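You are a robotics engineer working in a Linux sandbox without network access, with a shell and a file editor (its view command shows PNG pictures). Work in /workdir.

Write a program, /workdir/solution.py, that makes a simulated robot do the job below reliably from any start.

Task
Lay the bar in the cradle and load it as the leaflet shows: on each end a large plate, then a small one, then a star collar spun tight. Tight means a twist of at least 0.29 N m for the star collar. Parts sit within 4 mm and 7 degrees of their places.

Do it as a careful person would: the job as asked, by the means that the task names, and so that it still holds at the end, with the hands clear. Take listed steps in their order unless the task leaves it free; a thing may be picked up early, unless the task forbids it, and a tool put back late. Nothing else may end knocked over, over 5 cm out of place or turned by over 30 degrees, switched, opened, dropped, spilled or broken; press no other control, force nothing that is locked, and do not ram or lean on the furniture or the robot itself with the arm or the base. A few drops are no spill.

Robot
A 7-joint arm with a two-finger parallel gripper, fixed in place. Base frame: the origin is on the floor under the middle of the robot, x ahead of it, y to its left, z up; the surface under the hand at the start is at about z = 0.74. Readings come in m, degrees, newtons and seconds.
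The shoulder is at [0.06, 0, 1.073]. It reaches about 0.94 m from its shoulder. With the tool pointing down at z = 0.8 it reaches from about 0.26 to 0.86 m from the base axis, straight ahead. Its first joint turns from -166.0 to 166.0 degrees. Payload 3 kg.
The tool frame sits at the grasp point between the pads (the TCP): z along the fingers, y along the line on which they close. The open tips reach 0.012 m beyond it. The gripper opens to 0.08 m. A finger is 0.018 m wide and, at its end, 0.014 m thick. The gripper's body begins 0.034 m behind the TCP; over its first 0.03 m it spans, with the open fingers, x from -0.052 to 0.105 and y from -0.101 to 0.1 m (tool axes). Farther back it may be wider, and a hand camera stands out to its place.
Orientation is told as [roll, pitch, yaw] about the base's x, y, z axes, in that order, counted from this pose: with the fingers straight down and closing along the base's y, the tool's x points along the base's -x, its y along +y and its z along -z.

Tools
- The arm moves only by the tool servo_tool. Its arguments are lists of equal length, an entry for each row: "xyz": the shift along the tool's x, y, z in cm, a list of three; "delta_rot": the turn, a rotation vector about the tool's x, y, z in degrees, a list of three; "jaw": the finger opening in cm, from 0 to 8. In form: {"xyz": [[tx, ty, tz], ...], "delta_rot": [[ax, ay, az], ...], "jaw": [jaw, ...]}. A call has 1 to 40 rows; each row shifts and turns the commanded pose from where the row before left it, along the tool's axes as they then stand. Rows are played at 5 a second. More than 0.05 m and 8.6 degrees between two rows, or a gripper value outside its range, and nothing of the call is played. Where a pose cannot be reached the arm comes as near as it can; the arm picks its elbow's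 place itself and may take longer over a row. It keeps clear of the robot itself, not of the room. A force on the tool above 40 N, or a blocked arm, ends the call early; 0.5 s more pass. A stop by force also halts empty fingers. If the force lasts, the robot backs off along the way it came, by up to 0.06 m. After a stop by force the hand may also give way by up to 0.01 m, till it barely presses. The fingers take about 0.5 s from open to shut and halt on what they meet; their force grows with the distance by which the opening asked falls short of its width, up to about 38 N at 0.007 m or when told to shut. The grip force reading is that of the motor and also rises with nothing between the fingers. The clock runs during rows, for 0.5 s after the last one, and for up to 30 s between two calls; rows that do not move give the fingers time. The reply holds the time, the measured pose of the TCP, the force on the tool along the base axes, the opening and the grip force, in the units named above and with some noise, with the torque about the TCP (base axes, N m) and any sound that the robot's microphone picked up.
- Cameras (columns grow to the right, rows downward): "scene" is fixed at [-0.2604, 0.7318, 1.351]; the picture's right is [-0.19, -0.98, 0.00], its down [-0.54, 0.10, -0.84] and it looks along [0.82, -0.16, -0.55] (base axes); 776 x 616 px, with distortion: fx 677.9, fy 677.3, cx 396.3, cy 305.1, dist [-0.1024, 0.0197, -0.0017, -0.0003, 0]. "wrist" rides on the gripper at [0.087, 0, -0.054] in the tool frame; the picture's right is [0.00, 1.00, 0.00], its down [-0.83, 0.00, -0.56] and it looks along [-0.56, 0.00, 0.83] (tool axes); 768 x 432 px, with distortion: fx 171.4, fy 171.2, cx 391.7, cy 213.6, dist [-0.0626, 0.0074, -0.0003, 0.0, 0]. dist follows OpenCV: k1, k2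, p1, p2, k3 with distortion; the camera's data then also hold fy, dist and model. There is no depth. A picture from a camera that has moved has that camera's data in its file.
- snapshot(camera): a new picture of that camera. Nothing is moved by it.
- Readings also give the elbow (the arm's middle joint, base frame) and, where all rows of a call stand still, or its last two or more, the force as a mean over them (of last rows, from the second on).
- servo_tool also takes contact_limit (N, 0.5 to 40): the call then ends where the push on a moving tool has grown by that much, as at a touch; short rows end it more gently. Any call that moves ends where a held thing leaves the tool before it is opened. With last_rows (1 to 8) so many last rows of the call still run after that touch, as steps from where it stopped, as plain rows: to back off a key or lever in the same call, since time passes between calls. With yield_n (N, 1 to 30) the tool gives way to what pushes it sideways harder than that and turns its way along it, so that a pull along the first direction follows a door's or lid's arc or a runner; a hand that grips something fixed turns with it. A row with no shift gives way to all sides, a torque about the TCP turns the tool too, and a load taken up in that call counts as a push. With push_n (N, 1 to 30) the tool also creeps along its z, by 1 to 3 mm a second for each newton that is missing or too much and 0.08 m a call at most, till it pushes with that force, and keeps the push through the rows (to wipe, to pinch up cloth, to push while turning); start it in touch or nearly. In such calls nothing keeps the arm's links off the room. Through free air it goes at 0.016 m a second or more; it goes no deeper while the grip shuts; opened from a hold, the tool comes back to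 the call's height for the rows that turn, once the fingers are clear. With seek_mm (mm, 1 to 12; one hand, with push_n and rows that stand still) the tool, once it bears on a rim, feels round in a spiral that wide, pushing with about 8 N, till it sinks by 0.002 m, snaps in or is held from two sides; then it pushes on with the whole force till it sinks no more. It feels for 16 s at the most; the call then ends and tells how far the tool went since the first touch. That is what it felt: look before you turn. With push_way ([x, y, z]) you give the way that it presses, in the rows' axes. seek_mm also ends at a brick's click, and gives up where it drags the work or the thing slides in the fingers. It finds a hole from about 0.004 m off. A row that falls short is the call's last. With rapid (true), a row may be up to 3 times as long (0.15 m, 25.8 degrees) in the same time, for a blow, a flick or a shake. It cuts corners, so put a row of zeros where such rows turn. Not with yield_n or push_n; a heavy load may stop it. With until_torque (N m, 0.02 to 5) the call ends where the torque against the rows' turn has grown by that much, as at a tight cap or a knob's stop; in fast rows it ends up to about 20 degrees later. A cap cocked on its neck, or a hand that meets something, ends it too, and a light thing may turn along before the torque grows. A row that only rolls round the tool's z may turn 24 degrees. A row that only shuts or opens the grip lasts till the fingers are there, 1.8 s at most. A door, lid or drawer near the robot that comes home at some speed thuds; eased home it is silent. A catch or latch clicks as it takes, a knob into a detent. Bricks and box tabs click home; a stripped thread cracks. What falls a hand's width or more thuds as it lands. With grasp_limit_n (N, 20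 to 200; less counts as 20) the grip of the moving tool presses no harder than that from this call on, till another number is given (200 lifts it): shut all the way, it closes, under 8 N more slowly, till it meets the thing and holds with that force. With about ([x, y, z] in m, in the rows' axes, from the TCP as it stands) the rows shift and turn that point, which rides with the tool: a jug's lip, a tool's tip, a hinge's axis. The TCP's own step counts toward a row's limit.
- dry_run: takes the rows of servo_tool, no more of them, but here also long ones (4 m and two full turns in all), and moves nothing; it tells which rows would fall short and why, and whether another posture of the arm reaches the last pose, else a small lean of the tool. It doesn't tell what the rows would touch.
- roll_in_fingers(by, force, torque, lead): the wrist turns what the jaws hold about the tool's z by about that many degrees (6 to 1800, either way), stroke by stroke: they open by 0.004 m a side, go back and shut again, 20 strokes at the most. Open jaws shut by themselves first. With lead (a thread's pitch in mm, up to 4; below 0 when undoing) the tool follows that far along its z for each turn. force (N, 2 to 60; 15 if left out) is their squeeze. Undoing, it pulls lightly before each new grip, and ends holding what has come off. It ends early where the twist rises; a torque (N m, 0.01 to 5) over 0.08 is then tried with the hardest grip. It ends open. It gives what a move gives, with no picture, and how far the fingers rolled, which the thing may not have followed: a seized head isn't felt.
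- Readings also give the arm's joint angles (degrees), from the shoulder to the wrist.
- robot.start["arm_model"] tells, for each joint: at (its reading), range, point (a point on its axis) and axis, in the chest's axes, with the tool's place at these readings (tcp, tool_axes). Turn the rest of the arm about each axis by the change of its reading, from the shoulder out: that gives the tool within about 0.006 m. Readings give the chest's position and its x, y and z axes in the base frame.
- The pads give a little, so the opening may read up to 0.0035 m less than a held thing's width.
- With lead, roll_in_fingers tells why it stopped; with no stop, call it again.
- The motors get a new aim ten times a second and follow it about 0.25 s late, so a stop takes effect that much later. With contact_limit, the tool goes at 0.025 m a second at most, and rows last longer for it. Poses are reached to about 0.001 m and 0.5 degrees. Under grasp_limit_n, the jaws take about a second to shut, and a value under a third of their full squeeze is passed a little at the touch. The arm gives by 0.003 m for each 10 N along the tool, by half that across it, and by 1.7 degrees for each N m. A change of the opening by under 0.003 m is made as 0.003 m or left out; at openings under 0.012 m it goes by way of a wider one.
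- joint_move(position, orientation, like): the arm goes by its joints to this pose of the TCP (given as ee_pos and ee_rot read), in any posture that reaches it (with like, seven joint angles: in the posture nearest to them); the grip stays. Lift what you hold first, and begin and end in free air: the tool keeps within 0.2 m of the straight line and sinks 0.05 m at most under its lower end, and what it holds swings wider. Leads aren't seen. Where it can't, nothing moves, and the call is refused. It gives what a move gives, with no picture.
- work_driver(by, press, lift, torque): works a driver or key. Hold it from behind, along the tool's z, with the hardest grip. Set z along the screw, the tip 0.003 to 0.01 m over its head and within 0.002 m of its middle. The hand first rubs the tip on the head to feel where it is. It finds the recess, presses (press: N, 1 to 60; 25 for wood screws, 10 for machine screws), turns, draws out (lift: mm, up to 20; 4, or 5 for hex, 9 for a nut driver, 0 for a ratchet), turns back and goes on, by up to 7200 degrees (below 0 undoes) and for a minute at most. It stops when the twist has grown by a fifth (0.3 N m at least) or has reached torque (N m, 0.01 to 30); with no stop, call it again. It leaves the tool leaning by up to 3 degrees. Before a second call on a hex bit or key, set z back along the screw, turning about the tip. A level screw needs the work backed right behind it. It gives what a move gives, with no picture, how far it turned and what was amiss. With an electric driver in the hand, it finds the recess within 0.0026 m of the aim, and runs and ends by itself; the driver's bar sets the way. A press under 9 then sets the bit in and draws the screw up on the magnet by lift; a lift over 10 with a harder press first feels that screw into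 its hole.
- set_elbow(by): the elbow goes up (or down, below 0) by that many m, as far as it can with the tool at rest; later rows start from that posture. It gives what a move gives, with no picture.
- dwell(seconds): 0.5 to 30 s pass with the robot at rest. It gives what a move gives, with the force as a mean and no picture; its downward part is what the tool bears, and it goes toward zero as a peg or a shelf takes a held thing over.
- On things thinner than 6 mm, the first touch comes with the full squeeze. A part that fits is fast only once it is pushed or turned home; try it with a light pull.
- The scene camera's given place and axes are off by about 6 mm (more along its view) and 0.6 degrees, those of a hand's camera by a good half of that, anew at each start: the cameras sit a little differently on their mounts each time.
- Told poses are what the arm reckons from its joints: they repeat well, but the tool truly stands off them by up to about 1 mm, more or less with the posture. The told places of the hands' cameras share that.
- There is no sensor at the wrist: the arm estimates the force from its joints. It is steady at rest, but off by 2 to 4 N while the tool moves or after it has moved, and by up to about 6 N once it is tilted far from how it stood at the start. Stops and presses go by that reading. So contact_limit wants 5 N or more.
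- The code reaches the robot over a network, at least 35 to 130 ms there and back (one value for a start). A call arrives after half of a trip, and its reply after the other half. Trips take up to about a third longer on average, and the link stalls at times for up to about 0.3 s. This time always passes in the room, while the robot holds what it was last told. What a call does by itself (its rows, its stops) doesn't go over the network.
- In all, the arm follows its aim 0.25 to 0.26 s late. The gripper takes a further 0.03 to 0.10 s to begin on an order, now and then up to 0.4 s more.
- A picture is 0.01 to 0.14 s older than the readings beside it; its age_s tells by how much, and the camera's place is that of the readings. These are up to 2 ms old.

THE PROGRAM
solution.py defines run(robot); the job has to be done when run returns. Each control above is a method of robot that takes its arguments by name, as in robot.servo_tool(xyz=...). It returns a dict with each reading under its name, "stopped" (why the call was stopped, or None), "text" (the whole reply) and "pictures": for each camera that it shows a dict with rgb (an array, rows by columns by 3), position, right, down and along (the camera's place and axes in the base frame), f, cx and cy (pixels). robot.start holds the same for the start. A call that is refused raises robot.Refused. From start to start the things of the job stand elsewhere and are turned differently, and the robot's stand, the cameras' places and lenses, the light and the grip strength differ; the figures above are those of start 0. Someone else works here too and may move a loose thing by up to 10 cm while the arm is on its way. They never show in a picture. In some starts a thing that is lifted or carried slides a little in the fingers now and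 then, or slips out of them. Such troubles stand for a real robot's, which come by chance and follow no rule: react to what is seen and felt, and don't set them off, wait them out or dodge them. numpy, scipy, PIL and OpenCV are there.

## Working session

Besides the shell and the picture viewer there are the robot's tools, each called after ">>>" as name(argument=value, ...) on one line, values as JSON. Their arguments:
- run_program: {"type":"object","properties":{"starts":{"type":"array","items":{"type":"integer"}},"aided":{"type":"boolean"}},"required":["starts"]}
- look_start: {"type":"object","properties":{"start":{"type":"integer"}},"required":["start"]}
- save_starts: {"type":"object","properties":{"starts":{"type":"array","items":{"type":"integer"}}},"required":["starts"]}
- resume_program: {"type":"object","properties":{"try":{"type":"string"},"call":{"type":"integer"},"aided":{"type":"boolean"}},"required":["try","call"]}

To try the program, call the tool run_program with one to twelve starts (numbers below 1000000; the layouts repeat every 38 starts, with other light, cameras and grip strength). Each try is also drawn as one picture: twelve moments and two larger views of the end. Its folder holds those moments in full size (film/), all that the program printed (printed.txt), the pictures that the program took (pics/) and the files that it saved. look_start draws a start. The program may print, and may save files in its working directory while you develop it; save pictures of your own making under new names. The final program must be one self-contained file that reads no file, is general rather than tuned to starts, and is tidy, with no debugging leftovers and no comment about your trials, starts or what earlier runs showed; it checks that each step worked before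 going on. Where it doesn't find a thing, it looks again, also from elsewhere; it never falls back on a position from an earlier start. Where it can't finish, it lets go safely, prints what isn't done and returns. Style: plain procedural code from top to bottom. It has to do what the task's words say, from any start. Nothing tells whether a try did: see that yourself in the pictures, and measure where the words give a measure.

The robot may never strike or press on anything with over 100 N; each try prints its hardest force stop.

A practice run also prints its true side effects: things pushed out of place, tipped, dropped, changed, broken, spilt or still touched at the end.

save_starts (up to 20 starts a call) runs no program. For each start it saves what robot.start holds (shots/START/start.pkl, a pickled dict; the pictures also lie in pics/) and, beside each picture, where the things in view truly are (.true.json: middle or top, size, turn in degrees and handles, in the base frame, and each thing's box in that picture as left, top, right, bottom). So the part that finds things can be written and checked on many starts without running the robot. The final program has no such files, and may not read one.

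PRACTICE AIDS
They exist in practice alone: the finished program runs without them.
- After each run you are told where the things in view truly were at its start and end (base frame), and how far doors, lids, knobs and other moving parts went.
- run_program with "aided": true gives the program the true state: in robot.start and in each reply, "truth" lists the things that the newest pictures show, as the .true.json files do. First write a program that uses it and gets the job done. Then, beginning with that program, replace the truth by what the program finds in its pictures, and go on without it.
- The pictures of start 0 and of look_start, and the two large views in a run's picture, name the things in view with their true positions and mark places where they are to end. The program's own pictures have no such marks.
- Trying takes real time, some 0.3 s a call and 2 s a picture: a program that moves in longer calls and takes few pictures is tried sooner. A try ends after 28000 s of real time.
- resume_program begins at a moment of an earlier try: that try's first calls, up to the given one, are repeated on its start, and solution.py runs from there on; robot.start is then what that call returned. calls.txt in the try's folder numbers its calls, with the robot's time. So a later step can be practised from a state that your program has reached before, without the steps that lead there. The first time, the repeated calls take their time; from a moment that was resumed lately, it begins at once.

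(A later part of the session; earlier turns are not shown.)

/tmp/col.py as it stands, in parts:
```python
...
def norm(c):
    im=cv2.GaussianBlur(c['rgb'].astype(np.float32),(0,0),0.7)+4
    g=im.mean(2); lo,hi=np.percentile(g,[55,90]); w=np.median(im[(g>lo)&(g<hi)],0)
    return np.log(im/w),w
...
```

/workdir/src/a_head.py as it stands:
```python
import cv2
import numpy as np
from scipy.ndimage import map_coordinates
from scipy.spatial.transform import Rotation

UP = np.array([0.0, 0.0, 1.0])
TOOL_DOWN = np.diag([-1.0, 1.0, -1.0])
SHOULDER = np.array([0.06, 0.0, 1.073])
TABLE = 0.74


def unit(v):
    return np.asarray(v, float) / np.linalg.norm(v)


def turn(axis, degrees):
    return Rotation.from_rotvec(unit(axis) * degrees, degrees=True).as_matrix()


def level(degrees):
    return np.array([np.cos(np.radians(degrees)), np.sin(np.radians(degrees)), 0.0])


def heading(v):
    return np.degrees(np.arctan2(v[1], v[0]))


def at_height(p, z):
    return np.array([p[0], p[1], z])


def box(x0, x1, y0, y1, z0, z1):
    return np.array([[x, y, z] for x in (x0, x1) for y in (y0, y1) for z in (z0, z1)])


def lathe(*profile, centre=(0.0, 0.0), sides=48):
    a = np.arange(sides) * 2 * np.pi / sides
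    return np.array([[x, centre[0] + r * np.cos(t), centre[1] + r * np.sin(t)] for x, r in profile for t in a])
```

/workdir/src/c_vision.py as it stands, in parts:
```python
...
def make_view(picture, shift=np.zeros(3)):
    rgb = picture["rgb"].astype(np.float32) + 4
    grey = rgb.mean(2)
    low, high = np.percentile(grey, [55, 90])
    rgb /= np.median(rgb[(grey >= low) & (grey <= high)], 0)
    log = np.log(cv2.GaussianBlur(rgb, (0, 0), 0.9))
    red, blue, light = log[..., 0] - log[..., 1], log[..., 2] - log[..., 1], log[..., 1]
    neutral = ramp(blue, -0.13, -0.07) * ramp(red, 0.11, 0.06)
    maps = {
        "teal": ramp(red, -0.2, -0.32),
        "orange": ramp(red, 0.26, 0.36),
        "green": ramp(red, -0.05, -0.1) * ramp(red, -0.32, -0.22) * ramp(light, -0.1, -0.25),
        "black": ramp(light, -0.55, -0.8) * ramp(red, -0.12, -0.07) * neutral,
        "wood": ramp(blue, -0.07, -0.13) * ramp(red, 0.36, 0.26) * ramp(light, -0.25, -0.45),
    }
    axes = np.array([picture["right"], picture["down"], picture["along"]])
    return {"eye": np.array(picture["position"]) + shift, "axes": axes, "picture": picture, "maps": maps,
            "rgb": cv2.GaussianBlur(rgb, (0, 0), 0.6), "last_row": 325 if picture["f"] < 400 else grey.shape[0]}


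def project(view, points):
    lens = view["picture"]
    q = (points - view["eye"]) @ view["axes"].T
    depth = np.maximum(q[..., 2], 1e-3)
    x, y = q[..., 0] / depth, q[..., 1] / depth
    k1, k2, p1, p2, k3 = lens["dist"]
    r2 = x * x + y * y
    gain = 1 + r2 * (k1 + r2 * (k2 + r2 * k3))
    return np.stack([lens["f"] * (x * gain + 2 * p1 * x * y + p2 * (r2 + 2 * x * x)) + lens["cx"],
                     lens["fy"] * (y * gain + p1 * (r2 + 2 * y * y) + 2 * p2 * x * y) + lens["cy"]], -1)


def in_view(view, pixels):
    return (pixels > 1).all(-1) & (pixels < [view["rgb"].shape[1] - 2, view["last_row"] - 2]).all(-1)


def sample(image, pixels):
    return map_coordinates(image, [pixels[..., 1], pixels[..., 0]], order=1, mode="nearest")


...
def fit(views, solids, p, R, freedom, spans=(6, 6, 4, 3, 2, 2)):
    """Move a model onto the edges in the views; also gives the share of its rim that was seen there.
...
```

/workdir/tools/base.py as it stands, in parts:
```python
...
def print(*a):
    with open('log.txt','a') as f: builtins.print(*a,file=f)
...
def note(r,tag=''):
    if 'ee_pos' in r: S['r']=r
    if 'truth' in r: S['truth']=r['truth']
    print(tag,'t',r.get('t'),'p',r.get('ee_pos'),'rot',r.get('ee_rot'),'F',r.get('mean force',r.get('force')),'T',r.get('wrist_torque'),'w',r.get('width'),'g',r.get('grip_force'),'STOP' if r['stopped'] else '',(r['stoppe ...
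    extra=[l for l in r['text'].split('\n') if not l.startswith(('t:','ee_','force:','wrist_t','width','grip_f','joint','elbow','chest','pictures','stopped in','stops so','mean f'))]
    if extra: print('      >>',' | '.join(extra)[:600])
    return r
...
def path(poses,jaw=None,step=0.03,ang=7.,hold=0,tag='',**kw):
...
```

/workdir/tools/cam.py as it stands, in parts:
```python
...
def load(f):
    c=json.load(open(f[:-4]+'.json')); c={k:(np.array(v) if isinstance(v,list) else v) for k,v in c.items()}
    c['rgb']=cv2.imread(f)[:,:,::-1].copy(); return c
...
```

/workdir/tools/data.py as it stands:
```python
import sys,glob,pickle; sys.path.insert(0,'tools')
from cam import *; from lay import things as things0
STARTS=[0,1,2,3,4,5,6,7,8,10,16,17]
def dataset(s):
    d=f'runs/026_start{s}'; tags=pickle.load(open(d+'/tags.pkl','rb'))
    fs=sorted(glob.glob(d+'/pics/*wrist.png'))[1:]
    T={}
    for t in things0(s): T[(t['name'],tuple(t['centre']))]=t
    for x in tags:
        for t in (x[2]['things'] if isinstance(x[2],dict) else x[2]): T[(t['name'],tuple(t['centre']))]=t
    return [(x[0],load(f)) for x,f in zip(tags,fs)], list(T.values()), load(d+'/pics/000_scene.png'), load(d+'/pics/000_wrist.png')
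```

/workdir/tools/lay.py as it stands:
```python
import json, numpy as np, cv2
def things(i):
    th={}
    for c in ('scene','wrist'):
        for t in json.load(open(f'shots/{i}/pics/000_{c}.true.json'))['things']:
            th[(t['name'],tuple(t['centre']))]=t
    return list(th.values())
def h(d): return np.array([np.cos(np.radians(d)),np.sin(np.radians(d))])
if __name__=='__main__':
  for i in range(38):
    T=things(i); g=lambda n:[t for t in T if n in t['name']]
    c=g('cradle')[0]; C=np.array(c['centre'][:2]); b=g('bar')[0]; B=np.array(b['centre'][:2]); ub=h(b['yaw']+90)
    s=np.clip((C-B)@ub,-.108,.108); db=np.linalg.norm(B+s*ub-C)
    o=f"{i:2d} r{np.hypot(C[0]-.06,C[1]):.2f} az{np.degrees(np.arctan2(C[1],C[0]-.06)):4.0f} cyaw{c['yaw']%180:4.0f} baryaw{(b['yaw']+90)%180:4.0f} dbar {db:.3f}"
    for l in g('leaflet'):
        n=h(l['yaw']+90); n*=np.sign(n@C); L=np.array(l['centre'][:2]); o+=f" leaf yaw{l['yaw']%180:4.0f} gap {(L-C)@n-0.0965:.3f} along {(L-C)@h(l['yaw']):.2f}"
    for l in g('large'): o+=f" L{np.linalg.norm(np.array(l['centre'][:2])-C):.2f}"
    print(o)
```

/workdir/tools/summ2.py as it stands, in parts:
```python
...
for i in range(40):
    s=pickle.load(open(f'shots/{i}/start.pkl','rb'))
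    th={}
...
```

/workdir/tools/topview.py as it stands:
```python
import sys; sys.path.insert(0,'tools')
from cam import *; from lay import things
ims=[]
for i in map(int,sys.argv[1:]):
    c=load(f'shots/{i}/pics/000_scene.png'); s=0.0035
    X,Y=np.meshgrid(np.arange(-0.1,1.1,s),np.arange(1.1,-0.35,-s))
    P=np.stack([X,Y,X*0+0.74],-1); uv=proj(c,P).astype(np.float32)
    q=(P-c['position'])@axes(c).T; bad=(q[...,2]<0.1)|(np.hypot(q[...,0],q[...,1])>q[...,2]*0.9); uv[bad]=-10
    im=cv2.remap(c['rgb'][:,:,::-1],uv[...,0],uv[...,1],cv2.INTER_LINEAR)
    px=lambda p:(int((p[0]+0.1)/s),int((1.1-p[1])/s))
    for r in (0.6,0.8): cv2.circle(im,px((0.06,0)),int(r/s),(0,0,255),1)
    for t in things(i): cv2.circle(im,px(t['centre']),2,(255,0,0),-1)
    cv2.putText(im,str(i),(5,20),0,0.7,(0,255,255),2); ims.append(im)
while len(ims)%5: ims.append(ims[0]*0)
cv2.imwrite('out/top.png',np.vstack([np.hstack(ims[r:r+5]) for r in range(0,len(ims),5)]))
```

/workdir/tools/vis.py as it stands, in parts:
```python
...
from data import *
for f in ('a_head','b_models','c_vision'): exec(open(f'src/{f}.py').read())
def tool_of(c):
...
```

```bash
cd /workdir && cat > /tmp/lay2.py <<'E'
import sys; sys.path.insert(0,'tools')
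from lay import *
S=np.array([.06,0])
def ra(p): d=np.array(p[:2])-S; return np.hypot(*d),np.degrees(np.arctan2(d[1],d[0]))
for i in range(38):
    T=things(i); g=lambda n:[t for t in T if n in t['name']]
    c=g('cradle')[0]; C=np.array(c['centre'][:2]); b=g('bar')[0]; B=np.array(b['centre'][:2])
    r,az=ra(C); rb,ab=ra(B)
    o=f"{i:2d} C r{r:.2f} az{az:3.0f} e-az{(c['yaw']-az)%180:4.0f} | B r{rb:.2f} az{ab:3.0f} e-az{(b['yaw']+90-ab)%180:4.0f} d{np.linalg.norm(B-C):.2f}"
    for l in sorted(g('large'),key=lambda t:ra(t['centre'])[1]):
        L=np.array(l['centre'][:2]); ss=[s for s in g('small') if np.linalg.norm(np.array(s['centre'][:2])-L)<0.07]
        if not ss: o+=' ??'; continue
        Sm=np.array(ss[0]['centre'][:2]); K=2*Sm-L; a=np.degrees(np.arctan2(*(K-L)[::-1]))
        o+=f" | az{ra(Sm)[1]:4.0f} rL{ra(L)[0]:.2f} rK{ra(K)[0]:.2f} a-az{(a-ra(Sm)[1]+180)%360-180:5.0f} dC{np.linalg.norm(L-C):.2f}"
    print(o)
E
python /tmp/lay2.py; python tools/topview.py 0 1 2 3 4 5 6 7 8 9 10 11 12 13 14
```

```text
 0 C r0.78 az 54 e-az 150 | B r0.64 az 57 e-az  76 d0.14 | az  28 rL0.79 rK0.79 a-az  -92 dC0.31 | az  73 rL0.77 rK0.76 a-az   93 dC0.20
 1 C r0.69 az 52 e-az  80 | B r0.54 az 53 e-az  83 d0.16 | az  23 rL0.64 rK0.66 a-az  -81 dC0.29 | az  79 rL0.65 rK0.70 a-az   65 dC0.27
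 2 C r0.68 az 61 e-az 154 | B r0.57 az 75 e-az  63 d0.18 | az  38 rL0.68 rK0.67 a-az  -95 dC0.22 | az  91 rL0.74 rK0.85 a-az    3 dC0.37
 3 C r0.66 az 42 e-az 164 | B r0.50 az 29 e-az 108 d0.20 | az   8 rL0.74 rK0.73 a-az  -94 dC0.37 | az  63 rL0.71 rK0.70 a-az   97 dC0.21
 4 C r0.74 az  6 e-az 102 | B r0.59 az 16 e-az  76 d0.19 | az -13 rL0.77 rK0.80 a-az  -77 dC0.21 | az  27 rL0.79 rK0.86 a-az   46 dC0.24
 5 C r0.76 az 48 e-az 122 | B r0.61 az 56 e-az  79 d0.18 | az  27 rL0.61 rK0.64 a-az  -73 dC0.25 | az  73 rL0.80 rK0.88 a-az   40 dC0.31
 6 C r0.68 az 54 e-az  13 | B r0.51 az 55 e-az  79 d0.17 | az  32 rL0.60 rK0.59 a-az -100 dC0.20 | az  79 rL0.66 rK0.74 a-az   40 dC0.26
 7 C r0.78 az 68 e-az 145 | B r0.59 az 67 e-az  71 d0.19 | az  44 rL0.69 rK0.70 a-az  -82 dC0.27 | az  86 rL0.76 rK0.84 a-az   40 dC0.21
 8 C r0.73 az 49 e-az   4 | B r0.61 az 53 e-az  88 d0.14 | az  24 rL0.64 rK0.71 a-az  -48 dC0.26 | az  78 rL0.76 rK0.81 a-az   60 dC0.34
 9 C r0.72 az 68 e-az  18 | B r0.58 az 75 e-az  56 d0.16 | az  39 rL0.54 rK0.52 a-az  -97 dC0.32 | az  89 rL0.76 rK0.77 a-az   79 dC0.22
10 C r0.82 az 68 e-az   7 | B r0.66 az 68 e-az  70 d0.17 | az  44 rL0.73 rK0.74 a-az  -86 dC0.28 | az  84 rL0.74 rK0.81 a-az   46 dC0.20
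11 C r0.71 az 55 e-az 162 | B r0.58 az 55 e-az  82 d0.13 | az  35 rL0.69 rK0.70 a-az  -85 dC0.19 | az  79 rL0.71 rK0.80 a-az   32 dC0.27
12 C r0.75 az 46 e-az  27 | B r0.60 az 50 e-az  93 d0.16 | az  22 rL0.74 rK0.81 a-az  -50 dC0.28 | az  72 rL0.69 rK0.75 a-az   52 dC0.29
13 C r0.70 az 57 e-az 159 | B r0.59 az 63 e-az  74 d0.13 | az  35 rL0.58 rK0.61 a-az  -76 dC0.22 | az  80 rL0.67 rK0.76 a-az   39 dC0.24
14 C r0.71 az 60 e-az  72 | B r0.55 az 59 e-az  72 d0.17 | az  36 rL0.61 rK0.61 a-az  -90 dC0.25 | az  80 rL0.71 rK0.79 a-az   37 dC0.20
15 C r0.66 az 42 e-az  81 | B r0.50 az 53 e-az  93 d0.19 | az  25 rL0.71 rK0.68 a-az -107 dC0.17 | az  68 rL0.66 rK0.75 a-az   30 dC0.27
16 C r0.71 az 58 e-az 147 | B r0.55 az 56 e-az  73 d0.16 | az  34 rL0.60 rK0.63 a-az  -70 dC0.26 | az  78 rL0.81 rK0.83 a-az   75 dC0.24
17 C r0.77 az 54 e-az  90 | B r0.59 az 59 e-az  80 d0.19 | az  35 rL0.76 rK0.77 a-az  -88 dC0.20 | az  73 rL0.79 rK0.89 a-az   22 dC0.24
18 C r0.79 az 57 e-az  71 | B r0.66 az 67 e-az  54 d0.18 | az  37 rL0.73 rK0.79 a-az  -58 dC0.23 | az  83 rL0.79 rK0.85 a-az   59 dC0.31
19 C r0.77 az 65 e-az 158 | B r0.62 az 60 e-az  70 d0.16 | az  32 rL0.56 rK0.59 a-az  -74 dC0.38 | az  79 rL0.66 rK0.71 a-az   61 dC0.17
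20 C r0.72 az 64 e-az 177 | B r0.53 az 59 e-az  89 d0.19 | az  47 rL0.67 rK0.63 a-az -111 dC0.16 | az  87 rL0.76 rK0.86 a-az   16 dC0.28
21 C r0.65 az 44 e-az  91 | B r0.51 az 46 e-az  95 d0.14 | az  20 rL0.62 rK0.62 a-az  -93 dC0.22 | az  71 rL0.75 rK0.78 a-az   72 dC0.30
22 C r0.60 az 41 e-az 164 | B r0.46 az 40 e-az 100 d0.14 | az  22 rL0.61 rK0.69 a-az  -38 dC0.17 | az  73 rL0.65 rK0.72 a-az   53 dC0.31
23 C r0.57 az 23 e-az  21 | B r0.42 az 33 e-az  97 d0.18 | az   5 rL0.69 rK0.73 a-az  -72 dC0.20 | az  63 rL0.59 rK0.63 a-az   65 dC0.35
24 C r0.73 az 54 e-az 159 | B r0.59 az 67 e-az  80 d0.20 | az  35 rL0.59 rK0.58 a-az  -98 dC0.22 | az  85 rL0.72 rK0.78 a-az   52 dC0.34
25 C r0.76 az 64 e-az  98 | B r0.58 az 61 e-az  64 d0.18 | az  37 rL0.72 rK0.68 a-az -110 dC0.30 | az  82 rL0.71 rK0.78 a-az   46 dC0.19
26 C r0.63 az 61 e-az 130 | B r0.50 az 68 e-az  67 d0.14 | az  35 rL0.58 rK0.59 a-az  -84 dC0.22 | az  85 rL0.75 rK0.80 a-az   61 dC0.28
27 C r0.65 az 53 e-az  82 | B r0.52 az 59 e-az  72 d0.15 | az  28 rL0.65 rK0.68 a-az  -73 dC0.23 | az  81 rL0.74 rK0.75 a-az   83 dC0.30
28 C r0.74 az 64 e-az 141 | B r0.59 az 68 e-az  71 d0.16 | az  42 rL0.66 rK0.69 a-az  -71 dC0.23 | az  85 rL0.73 rK0.83 a-az   26 dC0.26
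29 C r0.63 az 60 e-az 135 | B r0.52 az 73 e-az  63 d0.17 | az  37 rL0.55 rK0.55 a-az  -89 dC0.20 | az  86 rL0.73 rK0.81 a-az   40 dC0.29
30 C r0.76 az 58 e-az 177 | B r0.62 az 58 e-az  69 d0.15 | az  27 rL0.78 rK0.84 a-az  -58 dC0.37 | az  77 rL0.72 rK0.78 a-az   54 dC0.21
31 C r0.69 az 34 e-az  92 | B r0.50 az 46 e-az  98 d0.22 | az  14 rL0.62 rK0.68 a-az  -53 dC0.20 | az  71 rL0.73 rK0.79 a-az   54 dC0.40
32 C r0.66 az 53 e-az 109 | B r0.51 az 57 e-az  79 d0.16 | az  27 rL0.52 rK0.54 a-az  -74 dC0.25 | az  82 rL0.72 rK0.79 a-az   47 dC0.32
33 C r0.72 az 66 e-az  55 | B r0.50 az 57 e-az  73 d0.24 | az  35 rL0.63 rK0.67 a-az  -71 dC0.33 | az  89 rL0.66 rK0.76 a-az   29 dC0.25
34 C r0.74 az 55 e-az 169 | B r0.61 az 56 e-az  85 d0.13 | az  34 rL0.77 rK0.76 a-az  -98 dC0.23 | az  76 rL0.71 rK0.76 a-az   62 dC0.22
35 C r0.70 az 39 e-az  94 | B r0.67 az 58 e-az 110 d0.23 | az  22 rL0.75 rK0.80 a-az  -60 dC0.18 | az  73 rL0.77 rK0.81 a-az   66 dC0.38
36 C r0.69 az 64 e-az 138 | B r0.51 az 59 e-az  79 d0.19 | az  29 rL0.57 rK0.64 a-az  -51 dC0.36 | az  82 rL0.72 rK0.80 a-az   43 dC0.19
37 C r0.66 az 57 e-az  78 | B r0.53 az 57 e-az  84 d0.14 | az  38 rL0.68 rK0.66 a-az  -99 dC0.17 | az  81 rL0.64 rK0.70 a-az   59 dC0.22
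```

View /workdir/out/top.png

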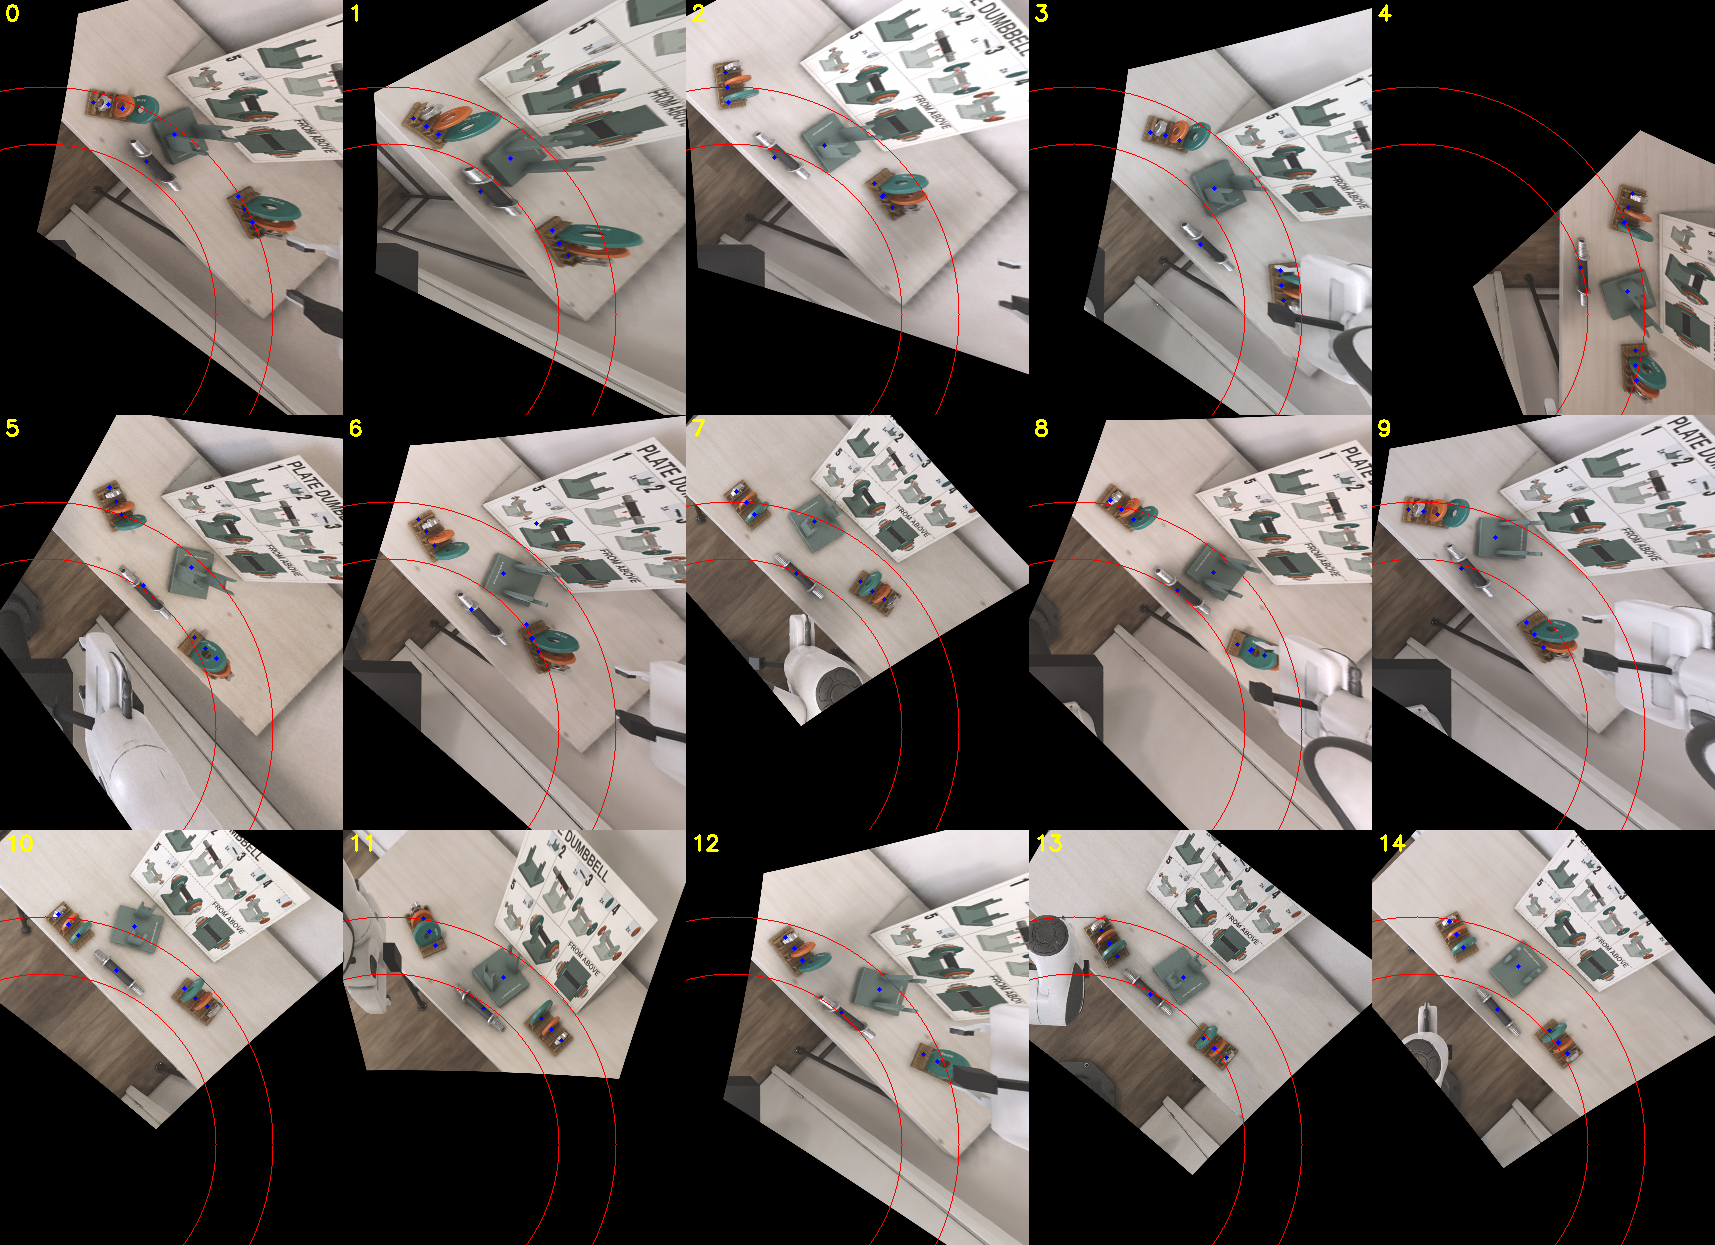

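```bash
cd /workdir && cat > /tmp/lay3.py <<'E'
import sys,pickle; sys.path.insert(0,'tools')
from lay import *
S=np.array([.06,0])
def ra(p): d=np.array(p[:2])-S; return np.hypot(*d),np.degrees(np.arctan2(d[1],d[0]))
for i in range(40):
    T=things(i); g=lambda n:[t for t in T if n in t['name']]
    s=pickle.load(open(f'shots/{i}/start.pkl','rb'))
    c=g('cradle')[0]; C=np.array(c['centre'][:2]); b=g('bar')[0]; B=np.array(b['centre'][:2])
    W=json.load(open(f'shots/{i}/pics/000_wrist.true.json'))['things']; Sc=json.load(open(f'shots/{i}/pics/000_scene.true.json'))['things']
    print(i,np.round(ra(s['ee_pos']),2),s['ee_pos'][2],s['ee_rot'],'C',np.round(ra(C),2),'B',np.round(ra(B),2),''.join(t['name'].replace('dumbbell ','').replace('star ','K').replace('plate st','T')[0] for t in W),'|',''.join(t['name'].replace('dumbbell ','').replace('star ','K').replace('plate st','T')[0] for t in Sc), np.round(s['pictures']['scene']['position'],2))
E
python /tmp/lay3.py
```

```text
0 [ 0.53 58.5 ] 1.0508 [0.0, 0.0, 0.0] C [ 0.78 54.39] B [ 0.64 56.66] cblslsKKT | cblslsKKT [-0.26  0.73  1.35]
1 [ 0.45 50.97] 1.0782 [0.2, 0.0, 0.0] C [ 0.69 51.92] B [ 0.54 53.34] cblslsKK | cblslsKK [-0.44  0.45  1.16]
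2 [ 0.5  31.55] 1.0073 [0.0, 0.0, 0.0] C [ 0.68 61.23] B [ 0.57 74.84] cblslsKKT | cblslsKKT [-0.43  0.56  1.48]
3 [ 0.43 32.73] 1.0161 [0.0, -0.1, 0.0] C [ 0.66 41.98] B [ 0.5  29.01] cblslsKK | cblslsKK [-0.14  0.49  1.45]
4 [ 0.35 17.2 ] 1.0863 [0.0, 0.0, 0.0] C [0.74 6.13] B [ 0.59 16.17] cblslsKK | cblslsKK [0.26 0.66 1.44]
5 [ 0.52 91.24] 1.0796 [0.0, 0.0, 0.0] C [ 0.76 47.97] B [ 0.61 55.84] cblslsKK | cblslsKK [-0.14  0.86  1.49]
6 [ 0.52 44.84] 1.0001 [0.0, -0.1, 0.0] C [ 0.68 53.52] B [ 0.51 55.22] cblslsKKTl | cblslsKKTl [-0.28  0.7   1.42]
7 [ 0.35 66.69] 1.0607 [0.0, 0.0, 0.0] C [ 0.78 68.32] B [ 0.59 67.48] cblslsKK | cblslsKK [0.05 0.44 1.72]
8 [ 0.52 50.01] 1.0002 [0.0, 0.0, 0.0] C [ 0.73 48.55] B [ 0.61 53.45] cblslsKKT | cblslsKKT [-0.24  0.76  1.49]
9 [ 0.48 69.76] 1.0133 [0.0, 0.0, 0.0] C [ 0.72 67.93] B [ 0.58 74.82] cblslsKKTT | cblslsKKTT [-0.44  0.65  1.43]
10 [  0.42 106.1 ] 1.0495 [0.0, 0.0, 0.0] C [ 0.82 67.71] B [ 0.66 67.7 ] cblslsKK | cblslsKK [0.1  0.41 1.75]
11 [ 0.41 70.66] 1.0526 [0.0, 0.0, 0.0] C [ 0.71 55.35] B [ 0.58 55.15] cblslsKK | cblslsKK [0.43 0.04 1.6 ]
12 [ 0.53 60.82] 1.0905 [0.0, 0.0, 0.0] C [ 0.75 46.41] B [ 0.6  50.07] cblslsKT | cblslsKT [-0.23  0.6   1.43]
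13 [ 0.53 86.79] 1.0099 [0.0, 0.0, 0.0] C [ 0.7  56.83] B [ 0.59 63.35] cblslsKKT | cblslsKKT [0.19 0.37 1.73]
14 [ 0.37 80.09] 1.0531 [0.0, 0.0, 0.0] C [ 0.71 60.45] B [ 0.55 59.45] cblslsKK | cblslsKK [0.16 0.42 1.72]
15 [ 0.48 53.08] 1.0535 [0.1, 0.0, -0.1] C [ 0.66 42.05] B [ 0.5  52.92] cblslsKKT | cblslsKKT [-0.22  0.62  1.36]
16 [ 0.43 39.74] 1.0059 [0.0, -0.1, -0.1] C [ 0.71 58.29] B [ 0.55 55.68] cblslsKKT | cblslsKKT [0.19 0.42 1.75]
17 [ 0.43 48.42] 1.0829 [0.0, 0.0, 0.0] C [ 0.77 54.02] B [ 0.59 58.85] cblslsKK | cblslsKK [0.35 0.37 1.74]
18 [ 0.33 24.13] 1.0734 [0.0, 0.0, 0.0] C [ 0.79 56.99] B [ 0.66 66.98] cblslsKKr | cblslsKKr [-0.43  0.63  1.38]
19 [ 0.32 26.06] 1.073 [0.0, 0.0, 0.0] C [ 0.77 64.83] B [ 0.62 60.37] cblslsKKT | cblslsKKT [-0.39  0.51  1.34]
20 [  0.43 108.47] 1.0162 [0.0, 0.0, 0.0] C [ 0.72 63.86] B [ 0.53 59.  ] cblslsKK | cblslsKK [0.12 0.42 1.77]
21 [ 0.44 45.6 ] 1.0586 [0.0, 0.0, 0.0] C [ 0.65 44.31] B [ 0.51 45.55] cblslsKKT | cblslsKKT [-0.28  0.63  1.38]
22 [ 0.52 56.89] 1.0973 [0.0, 0.0, 0.0] C [ 0.6 41.5] B [ 0.46 40.25] cblslsKKlT | cblslsKKlT [-0.21  0.55  1.49]
23 [ 0.5 44.8] 1.0972 [0.0, 0.0, 0.0] C [ 0.57 23.13] B [ 0.42 33.42] cblslsKKlT | cblslsKKlT [-0.2   0.36  1.46]
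24 [  0.42 104.26] 1.0326 [0.0, 0.0, 0.0] C [ 0.73 54.12] B [ 0.59 66.57] cblslsKK | cblslsKK [-0.47  0.72  1.21]
25 [ 0.4  85.51] 1.0387 [0.0, 0.0, 0.0] C [ 0.76 63.74] B [ 0.58 61.48] cblslsKK | cblslsKK [ 0.37 -0.01  1.58]
26 [ 0.44 46.4 ] 1.0934 [0.0, 0.0, 0.0] C [ 0.63 60.87] B [ 0.5  68.18] cblslsKKT | cblslsKKT [-0.37  0.61  1.47]
27 [ 0.43 30.07] 1.0105 [0.0, 0.0, 0.0] C [ 0.65 53.08] B [ 0.52 59.24] cblslsKKT | cblslsKKT [-0.39  0.44  1.37]
28 [ 0.42 67.28] 1.0542 [0.0, 0.0, 0.0] C [ 0.74 63.61] B [ 0.59 67.58] cblslsKK | cblslsKK [0.07 0.43 1.73]
29 [  0.41 102.26] 1.0167 [0.0, -0.1, 0.1] C [ 0.63 59.99] B [ 0.52 73.47] cblslsKK | cblslsKK [-0.36  0.91  1.35]
30 [ 0.35 22.16] 1.0857 [0.0, -0.1, 0.0] C [ 0.76 57.68] B [ 0.62 58.22] cblslsKK | cblslsKK [-0.44  0.54  1.08]
31 [ 0.42 60.51] 1.0215 [-0.1, 0.1, 0.0] C [ 0.69 34.18] B [ 0.5  46.46] cblslsKT | cblslsKT [-0.19  0.64  1.52]
32 [ 0.53 63.67] 1.0942 [0.0, 0.1, 0.1] C [ 0.66 53.11] B [ 0.51 57.  ] cblslsKK | cblslsKK [-0.26  0.62  1.55]
33 [ 0.54 83.05] 1.0145 [0.0, 0.0, 0.0] C [ 0.72 66.21] B [ 0.5  56.88] cblslsKKT | cblslsKKT [-0.55  0.58  1.14]
34 [ 0.52 55.35] 1.0655 [0.1, 0.0, 0.0] C [ 0.74 55.2 ] B [ 0.61 56.15] cblslsKKT | cblslsKKT [-0.4   0.45  1.13]
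35 [ 0.52 93.38] 1.0359 [0.0, 0.0, 0.0] C [ 0.7  39.47] B [ 0.67 58.12] cblslsKK | cblslsKK [-0.24  0.75  1.39]
36 [ 0.43 80.93] 1.0878 [0.1, -0.1, 0.0] C [ 0.69 64.1 ] B [ 0.51 58.55] cblslsKK | cblslsKK [-0.27  0.77  1.46]
37 [ 0.44 41.53] 1.0449 [0.0, 0.0, 0.0] C [ 0.66 57.44] B [ 0.53 56.88] cblslsKKT | cblslsKKT [-0.35  0.62  1.38]
38 [ 0.43 11.3 ] 1.0734 [0.0, 0.0, 0.0] C [ 0.78 54.39] B [ 0.64 56.66] cblslsKK | cblslsKK [-0.33  0.65  1.26]
39 [ 0.43 13.72] 1.0416 [0.0, 0.0, 0.0] C [ 0.69 51.92] B [ 0.54 53.34] cblslsKKT | cblslsKKT [-0.43  0.67  1.07]
```

```bash
cd /workdir && cat > /tmp/reach.py <<'E'
import sys; sys.path.insert(0,'tools')
from lay import things
exec(open('src/a_head.py').read())
def down(y): return turn(UP,y)@TOOL_DOWN
def dist(p,R):
    l=R.T@(SHOULDER-(p-0.207*R[:,2])); return np.hypot(l[2],np.hypot(l[0],l[1])-0.088)
for i in range(38):
    T=things(i); g=lambda n:[t for t in T if n in t['name']]
    if i==18: print([ (t['name'],t['centre'],t['size']) for t in T if t['name'][0]=='r'])
    for l in g('large'):
        L=np.array(l['centre']); Sm=[np.array(s['centre']) for s in g('small') if np.linalg.norm(np.array(s['centre'])-L)<0.07][0]
        K=at_height(2*Sm-L,0.772); a=heading(K-L); A=level(a); V=level(a+90); az=heading(K-SHOULDER)
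        if dist(K+0.005*UP,down(a))<0.70: continue
        o=f'{i} rK {np.linalg.norm((K-SHOULDER)[:2]):.3f} a-az {(a-az+180)%360-180:.0f} '
        for roll in (0,10,15):
            best=[min(dist(K-0.005*R[:,2],R) for R in (turn(A,s*roll)@turn(V,-t)@down(a) for s in (-1,1))) for t in range(0,61,5)]
            k=[t for t,d in zip(range(0,61,5),best) if d<0.708]
            o+=f' | roll{roll}: tilt {k[0] if k else None} min {min(best):.3f}'
        # plates
        for P,h in ((L,0.037),(Sm,0.028)):
            res=[]
            for tt in (0,4):
                best=[min(dist(P-h*R[:,2],R) for R in (turn(A,s*t)@turn(V,-tt)@down(a+90) for s in (-1,1))) for t in range(0,61,5)]
                k=[t for t,d in zip(range(0,61,5),best) if d<0.708]; res.append(k[0] if k else None)
            o+=f' | plate {res}'
        print(o)
E
python /tmp/reach.py
```

```text
0 rK 0.788 a-az -88  | roll0: tilt 0 min 0.705 | roll10: tilt 0 min 0.672 | roll15: tilt 0 min 0.658 | plate [0, 0] | plate [0, 0]
2 rK 0.847 a-az 3  | roll0: tilt 20 min 0.670 | roll10: tilt 20 min 0.670 | roll15: tilt 20 min 0.670 | plate [0, 0] | plate [None, 0]
4 rK 0.863 a-az 44  | roll0: tilt 45 min 0.700 | roll10: tilt 30 min 0.693 | roll15: tilt 25 min 0.690 | plate [0, 0] | plate [15, 10]
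4 rK 0.796 a-az -73  | roll0: tilt 10 min 0.695 | roll10: tilt 0 min 0.669 | roll15: tilt 0 min 0.658 | plate [0, 0] | plate [0, 0]
5 rK 0.877 a-az 38  | roll0: tilt 55 min 0.705 | roll10: tilt 40 min 0.700 | roll15: tilt 35 min 0.699 | plate [5, 0] | plate [20, 15]
7 rK 0.835 a-az 38  | roll0: tilt 20 min 0.666 | roll10: tilt 15 min 0.661 | roll15: tilt 10 min 0.660 | plate [0, 0] | plate [5, 0]
8 rK 0.815 a-az 57  | roll0: tilt 15 min 0.678 | roll10: tilt 0 min 0.664 | roll15: tilt 0 min 0.657 | plate [0, 0] | plate [0, 0]
10 rK 0.811 a-az 44  | roll0: tilt 10 min 0.651 | roll10: tilt 0 min 0.643 | roll15: tilt 0 min 0.640 | plate [0, 0] | plate [0, 0]
11 rK 0.804 a-az 30  | roll0: tilt 5 min 0.631 | roll10: tilt 0 min 0.629 | roll15: tilt 0 min 0.629 | plate [0, 0] | plate [0, 0]
12 rK 0.810 a-az -47  | roll0: tilt 10 min 0.654 | roll10: tilt 0 min 0.645 | roll15: tilt 0 min 0.641 | plate [0, 0] | plate [0, 0]
14 rK 0.790 a-az 34  | roll0: tilt 0 min 0.620 | roll10: tilt 0 min 0.617 | roll15: tilt 0 min 0.616 | plate [0, 0] | plate [0, 0]
16 rK 0.834 a-az 72  | roll0: tilt None min 0.729 | roll10: tilt 20 min 0.704 | roll15: tilt 0 min 0.693 | plate [5, 5] | plate [10, 10]
17 rK 0.889 a-az 21  | roll0: tilt None min 0.709 | roll10: tilt None min 0.709 | roll15: tilt None min 0.709 | plate [0, 0] | plate [None, 35]Traceback (most recent call last):
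  File "/tmp/reach.py", line 9, in <module>
    if i==18: print([ (t['name'],t['centre'],t['size']) for t in T if t['name'][0]=='r'])
                                             ~^^^^^^^^
KeyError: 'size'
```

```bash
cd /workdir && sed -i "s/print(\[ (t\['name'\],t\['centre'\],t\['size'\]) for t in T if t\['name'\]\[0\]=='r'\])/print([t for t in T if t['name'][0]=='r'])/" /tmp/reach.py && python /tmp/reach.py | tail -n +13
```

```text
17 rK 0.889 a-az 21  | roll0: tilt None min 0.709 | roll10: tilt None min 0.709 | roll15: tilt None min 0.709 | plate [0, 0] | plate [None, 35]
[{'name': 'room door', 'centre': [0.259, -0.259, 0.999], 'handles': [[0.01, -0.395, 0.978]], 'moves': 'turns', 'axis': [0.0, 0.0, -1.0], 'pivot': [0.519, 0.035, 1.0], 'now': 0.0, 'shut_open': [0.0, 100.0], 'box': [-70, -48, 378, 474]}]
18 rK 0.847 a-az 56  | roll0: tilt 50 min 0.707 | roll10: tilt 25 min 0.693 | roll15: tilt 15 min 0.687 | plate [0, 0] | plate [10, 10]
18 rK 0.787 a-az -55  | roll0: tilt 0 min 0.647 | roll10: tilt 0 min 0.634 | roll15: tilt 0 min 0.628 | plate [0, 0] | plate [0, 0]
20 rK 0.857 a-az 15  | roll0: tilt 25 min 0.679 | roll10: tilt 25 min 0.679 | roll15: tilt 20 min 0.679 | plate [0, 0] | plate [15, 0]
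21 rK 0.784 a-az 69  | roll0: tilt 0 min 0.673 | roll10: tilt 0 min 0.651 | roll15: tilt 0 min 0.641 | plate [0, 0] | plate [0, 0]
24 rK 0.785 a-az 49  | roll0: tilt 0 min 0.634 | roll10: tilt 0 min 0.624 | roll15: tilt 0 min 0.619 | plate [0, 0] | plate [0, 0]
26 rK 0.803 a-az 58  | roll0: tilt 10 min 0.669 | roll10: tilt 0 min 0.654 | roll15: tilt 0 min 0.647 | plate [0, 0] | plate [0, 0]
28 rK 0.828 a-az 24  | roll0: tilt 15 min 0.652 | roll10: tilt 10 min 0.652 | roll15: tilt 10 min 0.652 | plate [0, 0] | plate [0, 0]
29 rK 0.809 a-az 37  | roll0: tilt 10 min 0.641 | roll10: tilt 0 min 0.637 | roll15: tilt 0 min 0.635 | plate [0, 0] | plate [0, 0]
30 rK 0.840 a-az -55  | roll0: tilt 35 min 0.697 | roll10: tilt 15 min 0.684 | roll15: tilt 10 min 0.678 | plate [0, 0] | plate [10, 5]
31 rK 0.787 a-az 51  | roll0: tilt 0 min 0.640 | roll10: tilt 0 min 0.629 | roll15: tilt 0 min 0.624 | plate [0, 0] | plate [0, 0]
32 rK 0.792 a-az 45  | roll0: tilt 5 min 0.634 | roll10: tilt 0 min 0.626 | roll15: tilt 0 min 0.623 | plate [0, 0] | plate [0, 0]
35 rK 0.808 a-az 62  | roll0: tilt 15 min 0.683 | roll10: tilt 0 min 0.665 | roll15: tilt 0 min 0.657 | plate [0, 0] | plate [0, 0]
35 rK 0.799 a-az -57  | roll0: tilt 5 min 0.663 | roll10: tilt 0 min 0.648 | roll15: tilt 0 min 0.642 | plate [0, 0] | plate [0, 0]
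36 rK 0.801 a-az 40  | roll0: tilt 5 min 0.636 | roll10: tilt 0 min 0.631 | roll15: tilt 0 min 0.628 | plate [0, 0] | plate [0, 0]
```

```bash
cd /workdir && cat > src/b_models.py <<'E'
# Shapes: lists of convex solids, each with its material. x runs along the bar or the bore.
SIDES = (-1, 1)
PRONG = ((0.0147, 0.07), (0.024, 0.07), (0.024, 0.096), (0.019, 0.096), (0.0147, 0.089))
LOBE = [(0, 0)] + [(0.0231 + 0.003 * np.cos(np.radians(6 * a))) * level(a)[:2] for a in range(-30, 31, 5)]
CRADLE = ([("green", box(-0.065, 0.065, -0.08, 0.08, 0, 0.0102))]
          + [("green", box(s * 0.042, s * 0.0537, -0.024, 0.024, 0.01, 0.07)) for s in SIDES]
          + [("green", np.array([[s * x, t * y, z] for x in (0.042, 0.0537) for y, z in PRONG]))
             for s in SIDES for t in SIDES])
BAR = ([("black", lathe(0.0139, -0.0558, 0.0558))]
       + [("chrome", lathe(0.0218, s * 0.0558, s * 0.0612)) for s in SIDES]
       + [("chrome", lathe(0.0118, s * 0.0612, s * 0.1078)) for s in SIDES])
LARGE = [("teal", lathe(0.046, -0.0065, 0.0065, bevel=0.0015))]
SMALL = [("orange", lathe(0.0365, -0.006, 0.006, bevel=0.0015))]
COLLAR = ([("chrome", np.array([[x, y, z] for x in (-0.0062, 0.0062) for y, z in LOBE]) @ turn(AXIS, a))
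           for a in range(0, 360, 60)] + [("chrome", lathe(0.0175, -0.009, 0.009))])
STAND = ([("wood", box(-0.08, 0.08, -0.045, 0.045, 0, 0.006))]
         + [("wood", box(x - 0.003, x + 0.003, -0.04, 0.04, 0.006, 0.022))
            for x in (-0.062, -0.042, -0.0095, 0.0092, 0.039, 0.0645)])
E
python - <<'E'
import re
s=open('/workdir/src/a_head.py').read()
s=s[:s.index('def lathe')]+'''def lathe(radius, x0, x1, bevel=0.0):
    rings = [(x0, radius - bevel), (x1, radius - bevel)] + [(x0 + bevel, radius), (x1 - bevel, radius)] * (bevel > 0)
    return np.array([[x, *(r * level(a)[:2])] for x, r in rings for a in np.arange(0, 360, 7.5)])


def placed(solids, p, R=np.eye(3)):
    return [(material, p + corners @ R.T) for material, corners in solids]


'''
s=s.replace('UP = np.array([0.0, 0.0, 1.0])','AXIS, ACROSS, UP = np.eye(3)')
open('/workdir/src/a_head.py','w').write(s)
E
cat > src/d_search.py <<'E'


def colour_at(views, material, points):
    """How much each view shows this material at the points; NaN where it does not see them."""
    seen = []
    for view in views:
        pixels = project(view, points)
        seen.append(np.where(in_view(view, pixels), sample(view["maps"][material], pixels), np.nan))
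    return np.array(seen)


def search(views, solids, centre, radius, attitudes, count=4):
    """The likeliest poses of a model about a centre and at its height, by colour alone, best first."""
    material = solids[0][0]
    corners = [c[::1 + len(c) // 20] for m, c in solids if m == material]
    outward = np.vstack([np.clip(c - c.mean(0), -0.005, 0.005) for c in corners])
    inner, outer = np.vstack(corners) - outward, np.vstack(corners) + outward
    steps = np.arange(-radius, radius, 0.005)
    grid = centre + np.stack(np.meshgrid(steps, steps, [0.0]), -1)[:, :, 0]
    seen = colour_at(views, material, grid)
    rough = cv2.GaussianBlur(np.nansum(seen, 0) / np.maximum(np.isfinite(seen).sum(0), 2), (0, 0), 3)
    rough[np.linalg.norm((grid - SHOULDER)[..., :2], axis=-1) > 0.93] = 0
    found = []
    for _ in range(count):
        peak = grid.reshape(-1, 3)[rough.argmax()]
        distance = np.linalg.norm(grid - peak, axis=-1)
        spots, scores = grid[distance < 0.04], []
        rough[distance < 0.06] = 0
        for R in attitudes:
            inside, outside = (colour_at(views, material, spots[:, None] + x @ R.T) for x in (inner, outer))
            filled = np.nansum(inside, (0, 2)) / np.maximum(np.isfinite(inside).sum((0, 2)), len(inner))
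            scores.append(filled - 0.7 * np.nan_to_num(outside, nan=1).min(0).mean(1))
        k, n = np.unravel_index(np.argmax(scores), np.shape(scores))
        found.append((scores[k][n], spots[n], attitudes[k]))
    return sorted(found, key=lambda f: -f[0])
E
python - <<'E'
s=open('/workdir/src/c_vision.py').read()
s=s.replace('''    return np.stack([lens["f"] * (x * gain + 2 * p1 * x * y + p2 * (r2 + 2 * x * x)) + lens["cx"],
                     lens["fy"] * (y * gain + p1 * (r2 + 2 * y * y) + 2 * p2 * x * y) + lens["cy"]], -1)''','''    pixels = np.stack([lens["f"] * (x * gain + 2 * p1 * x * y + p2 * (r2 + 2 * x * x)) + lens["cx"],
                       lens["fy"] * (y * gain + p1 * (r2 + 2 * y * y) + 2 * p2 * x * y) + lens["cy"]], -1)
    return np.where((r2 < 7)[..., None], pixels, -1.0)''')
open('/workdir/src/c_vision.py','w').write('\n\n'+s.lstrip('\n'))
E
sed -i "s/for f in ('a_head','b_models','c_vision')/for f in ('a_head','b_models','c_vision','d_search')/" tools/vis.py
cat > /tmp/s1.py <<'E'
exec(open('tools/vis.py').read())
import time
YAWS=[turn(UP,a) for a in range(0,180,12)]
for s in range(40):
    V=[make_view(load(f'shots/{s}/pics/000_{c}.png')) for c in ('scene','wrist')]
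    T=things0(s); t0=time.time()
    c=[t for t in T if 'cradle' in t['name']][0]
    F=search(V,CRADLE,np.array([0.4,0.35,TABLE]),0.65,YAWS)
    o=f'{s} '
    for sc,p,R in F[:3]:
        p2,R2,sh=fit(V,CRADLE,p,R,(10,10,3,.3,.3,8),(8,6,4,3,3))
        o+=f" | {sc:.2f} err {np.linalg.norm((p-c['centre'])[:2])*1e3:4.0f} {(heading(R[:,0])-c['yaw']+90)%180-90:4.0f} sh {sh:.2f}"
    print(o,round(time.time()-t0,1))
E
python /tmp/s1.py
```

```text
0  | 0.59 err    3    0 sh 0.61 | 0.54 err   22   24 sh 0.66 | 0.53 err   46  -12 sh 0.13 0.5
1  | 0.77 err    2    0 sh 0.72 | 0.60 err   32  -36 sh 0.18 | 0.56 err    9    0 sh 0.71 0.5
2  | 0.63 err    6    1 sh 0.52 | 0.55 err   37  -35 sh 0.17 | 0.55 err   31  -59 sh 0.15 0.5
3  | 0.66 err    8   -2 sh 0.80 | 0.59 err   10   10 sh 0.78 | 0.53 err   45  -62 sh 0.09 0.6
4  | 0.63 err    6    0 sh 0.85 | 0.56 err   25  -24 sh 0.17 | 0.55 err   22   12 sh 0.14 0.5
5  | 0.57 err   30  -26 sh 0.30 | 0.48 err   22   -2 sh 0.67 | 0.38 err   24   -2 sh 0.66 0.5
6  | 0.63 err   20   17 sh 0.21 | 0.63 err   20   17 sh 0.21 | 0.54 err   70   17 sh 0.08 0.5
7  | 0.61 err    7    3 sh 0.56 | 0.58 err   16  -21 sh 0.57 | 0.54 err   49  -81 sh 0.17 0.5
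8  | 0.60 err    7   -5 sh 0.74 | 0.56 err   27   19 sh 0.16 | 0.47 err   52  -53 sh 0.11 0.6
9  | 0.63 err    2   -2 sh 0.71 | 0.52 err   38   -2 sh 0.21 | 0.52 err   38   -2 sh 0.21 0.7
10  | 0.59 err   55   81 sh 0.06 | 0.50 err   19  -75 sh 0.10 | 0.44 err   58  -51 sh 0.05 0.7
11  | 0.58 err   68  -25 sh 0.16 | 0.57 err   13   -1 sh 0.75 | 0.54 err   20   -1 sh 0.75 0.7
12  | 0.65 err   11   -1 sh 0.75 | 0.47 err   53  -49 sh 0.08 | 0.44 err   43  -37 sh 0.10 0.6
13  | 0.65 err   11    0 sh 0.73 | 0.56 err   21  -24 sh 0.19 | 0.53 err   32   60 sh 0.11 0.6
14  | 0.63 err    7    0 sh 0.68 | 0.55 err   38    0 sh 0.53 | 0.53 err   23    0 sh 0.45 1.0
15  | 0.58 err    3   -3 sh 0.66 | 0.58 err    3   -3 sh 0.66 | 0.49 err   75  -51 sh 0.14 0.8
16  | 0.59 err    5   -1 sh 0.64 | 0.54 err   10  -13 sh 0.58 | 0.53 err   19  -37 sh 0.10 0.5
17  | 0.68 err    6    0 sh 0.56 | 0.54 err   16   12 sh 0.56 | 0.54 err   84  -84 sh 0.18 0.5
18  | 0.68 err    3    4 sh 0.61 | 0.68 err    3    4 sh 0.61 | 0.58 err    7  -32 sh 0.20 0.5
19  | 0.60 err   20  -19 sh 0.22 | 0.59 err    9   -7 sh 0.42 | 0.55 err   29   17 sh 0.37 0.5
20  | 0.55 err   49   83 sh 0.15 | 0.45 err   59   59 sh 0.07 | 0.33 err  170  -61 sh 0.03 0.5
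21  | 0.60 err    8   -3 sh 0.57 | 0.59 err   24    9 sh 0.55 | 0.57 err   44   33 sh 0.16 0.5
22  | 0.49 err  102  -13 sh 0.14 | 0.48 err   41   47 sh 0.13 | 0.47 err    6   -1 sh 0.67 0.7
23  | 0.59 err   17    4 sh 0.78 | 0.59 err   17    4 sh 0.78 | 0.43 err   53  -80 sh 0.13 0.5
24  | 0.58 err   27    3 sh 0.71 | 0.51 err   35  -21 sh 0.24 | 0.48 err  125   -9 sh 0.30 0.5
25  | 0.57 err   31    6 sh 0.53 | 0.56 err   69    6 sh 0.08 | 0.43 err   12    6 sh 0.21 0.5
26  | 0.55 err   41  -35 sh 0.19 | 0.54 err   41   73 sh 0.07 | 0.54 err   41   73 sh 0.07 0.5
27  | 0.65 err   15   -3 sh 0.53 | 0.63 err   20   -3 sh 0.53 | 0.49 err   43   33 sh 0.11 0.6
28  | 0.61 err    7   -1 sh 0.65 | 0.51 err   27  -25 sh 0.70 | 0.49 err   34  -25 sh 0.15 0.5
29  | 0.57 err   13   -3 sh 0.56 | 0.57 err   13   -3 sh 0.56 | 0.56 err   55   45 sh 0.17 0.5
30  | 0.64 err    5    5 sh 0.72 | 0.63 err   33   41 sh 0.12 | 0.57 err   25   17 sh 0.18 0.5
31  | 0.58 err   30  -66 sh 0.15 | 0.54 err   22  -30 sh 0.22 | 0.44 err  189   54 sh 0.09 0.5
32  | 0.55 err   37  -90 sh 0.07 | 0.55 err    6   -6 sh 0.64 | 0.48 err   83   54 sh 0.09 0.5
33  | 0.68 err   17   -1 sh 0.56 | 0.61 err   33  -13 sh 0.55 | 0.48 err   39   -1 sh 0.18 0.5
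34  | 0.63 err    1    4 sh 0.64 | 0.59 err   96    4 sh 0.24 | 0.58 err   52   52 sh 0.16 0.7
35  | 0.56 err   34   35 sh 0.17 | 0.56 err    8   11 sh 0.83 | 0.52 err   21   23 sh 0.33 0.7
36  | 0.61 err    4    2 sh 0.96 | 0.55 err   15  -22 sh 0.96 | 0.52 err   23  -34 sh 0.20 0.5
37  | 0.68 err    7   -3 sh 0.90 | 0.56 err   42  -51 sh 0.18 | 0.54 err   27   33 sh 0.20 0.6
38  | 0.68 err    9    0 sh 0.69 | 0.66 err   13    0 sh 0.69 | 0.56 err   36    0 sh 0.15 0.8
39  | 0.70 err    5    0 sh 0.44 | 0.64 err   19    0 sh 0.54 | 0.59 err   44    0 sh 0.17 0.5
```

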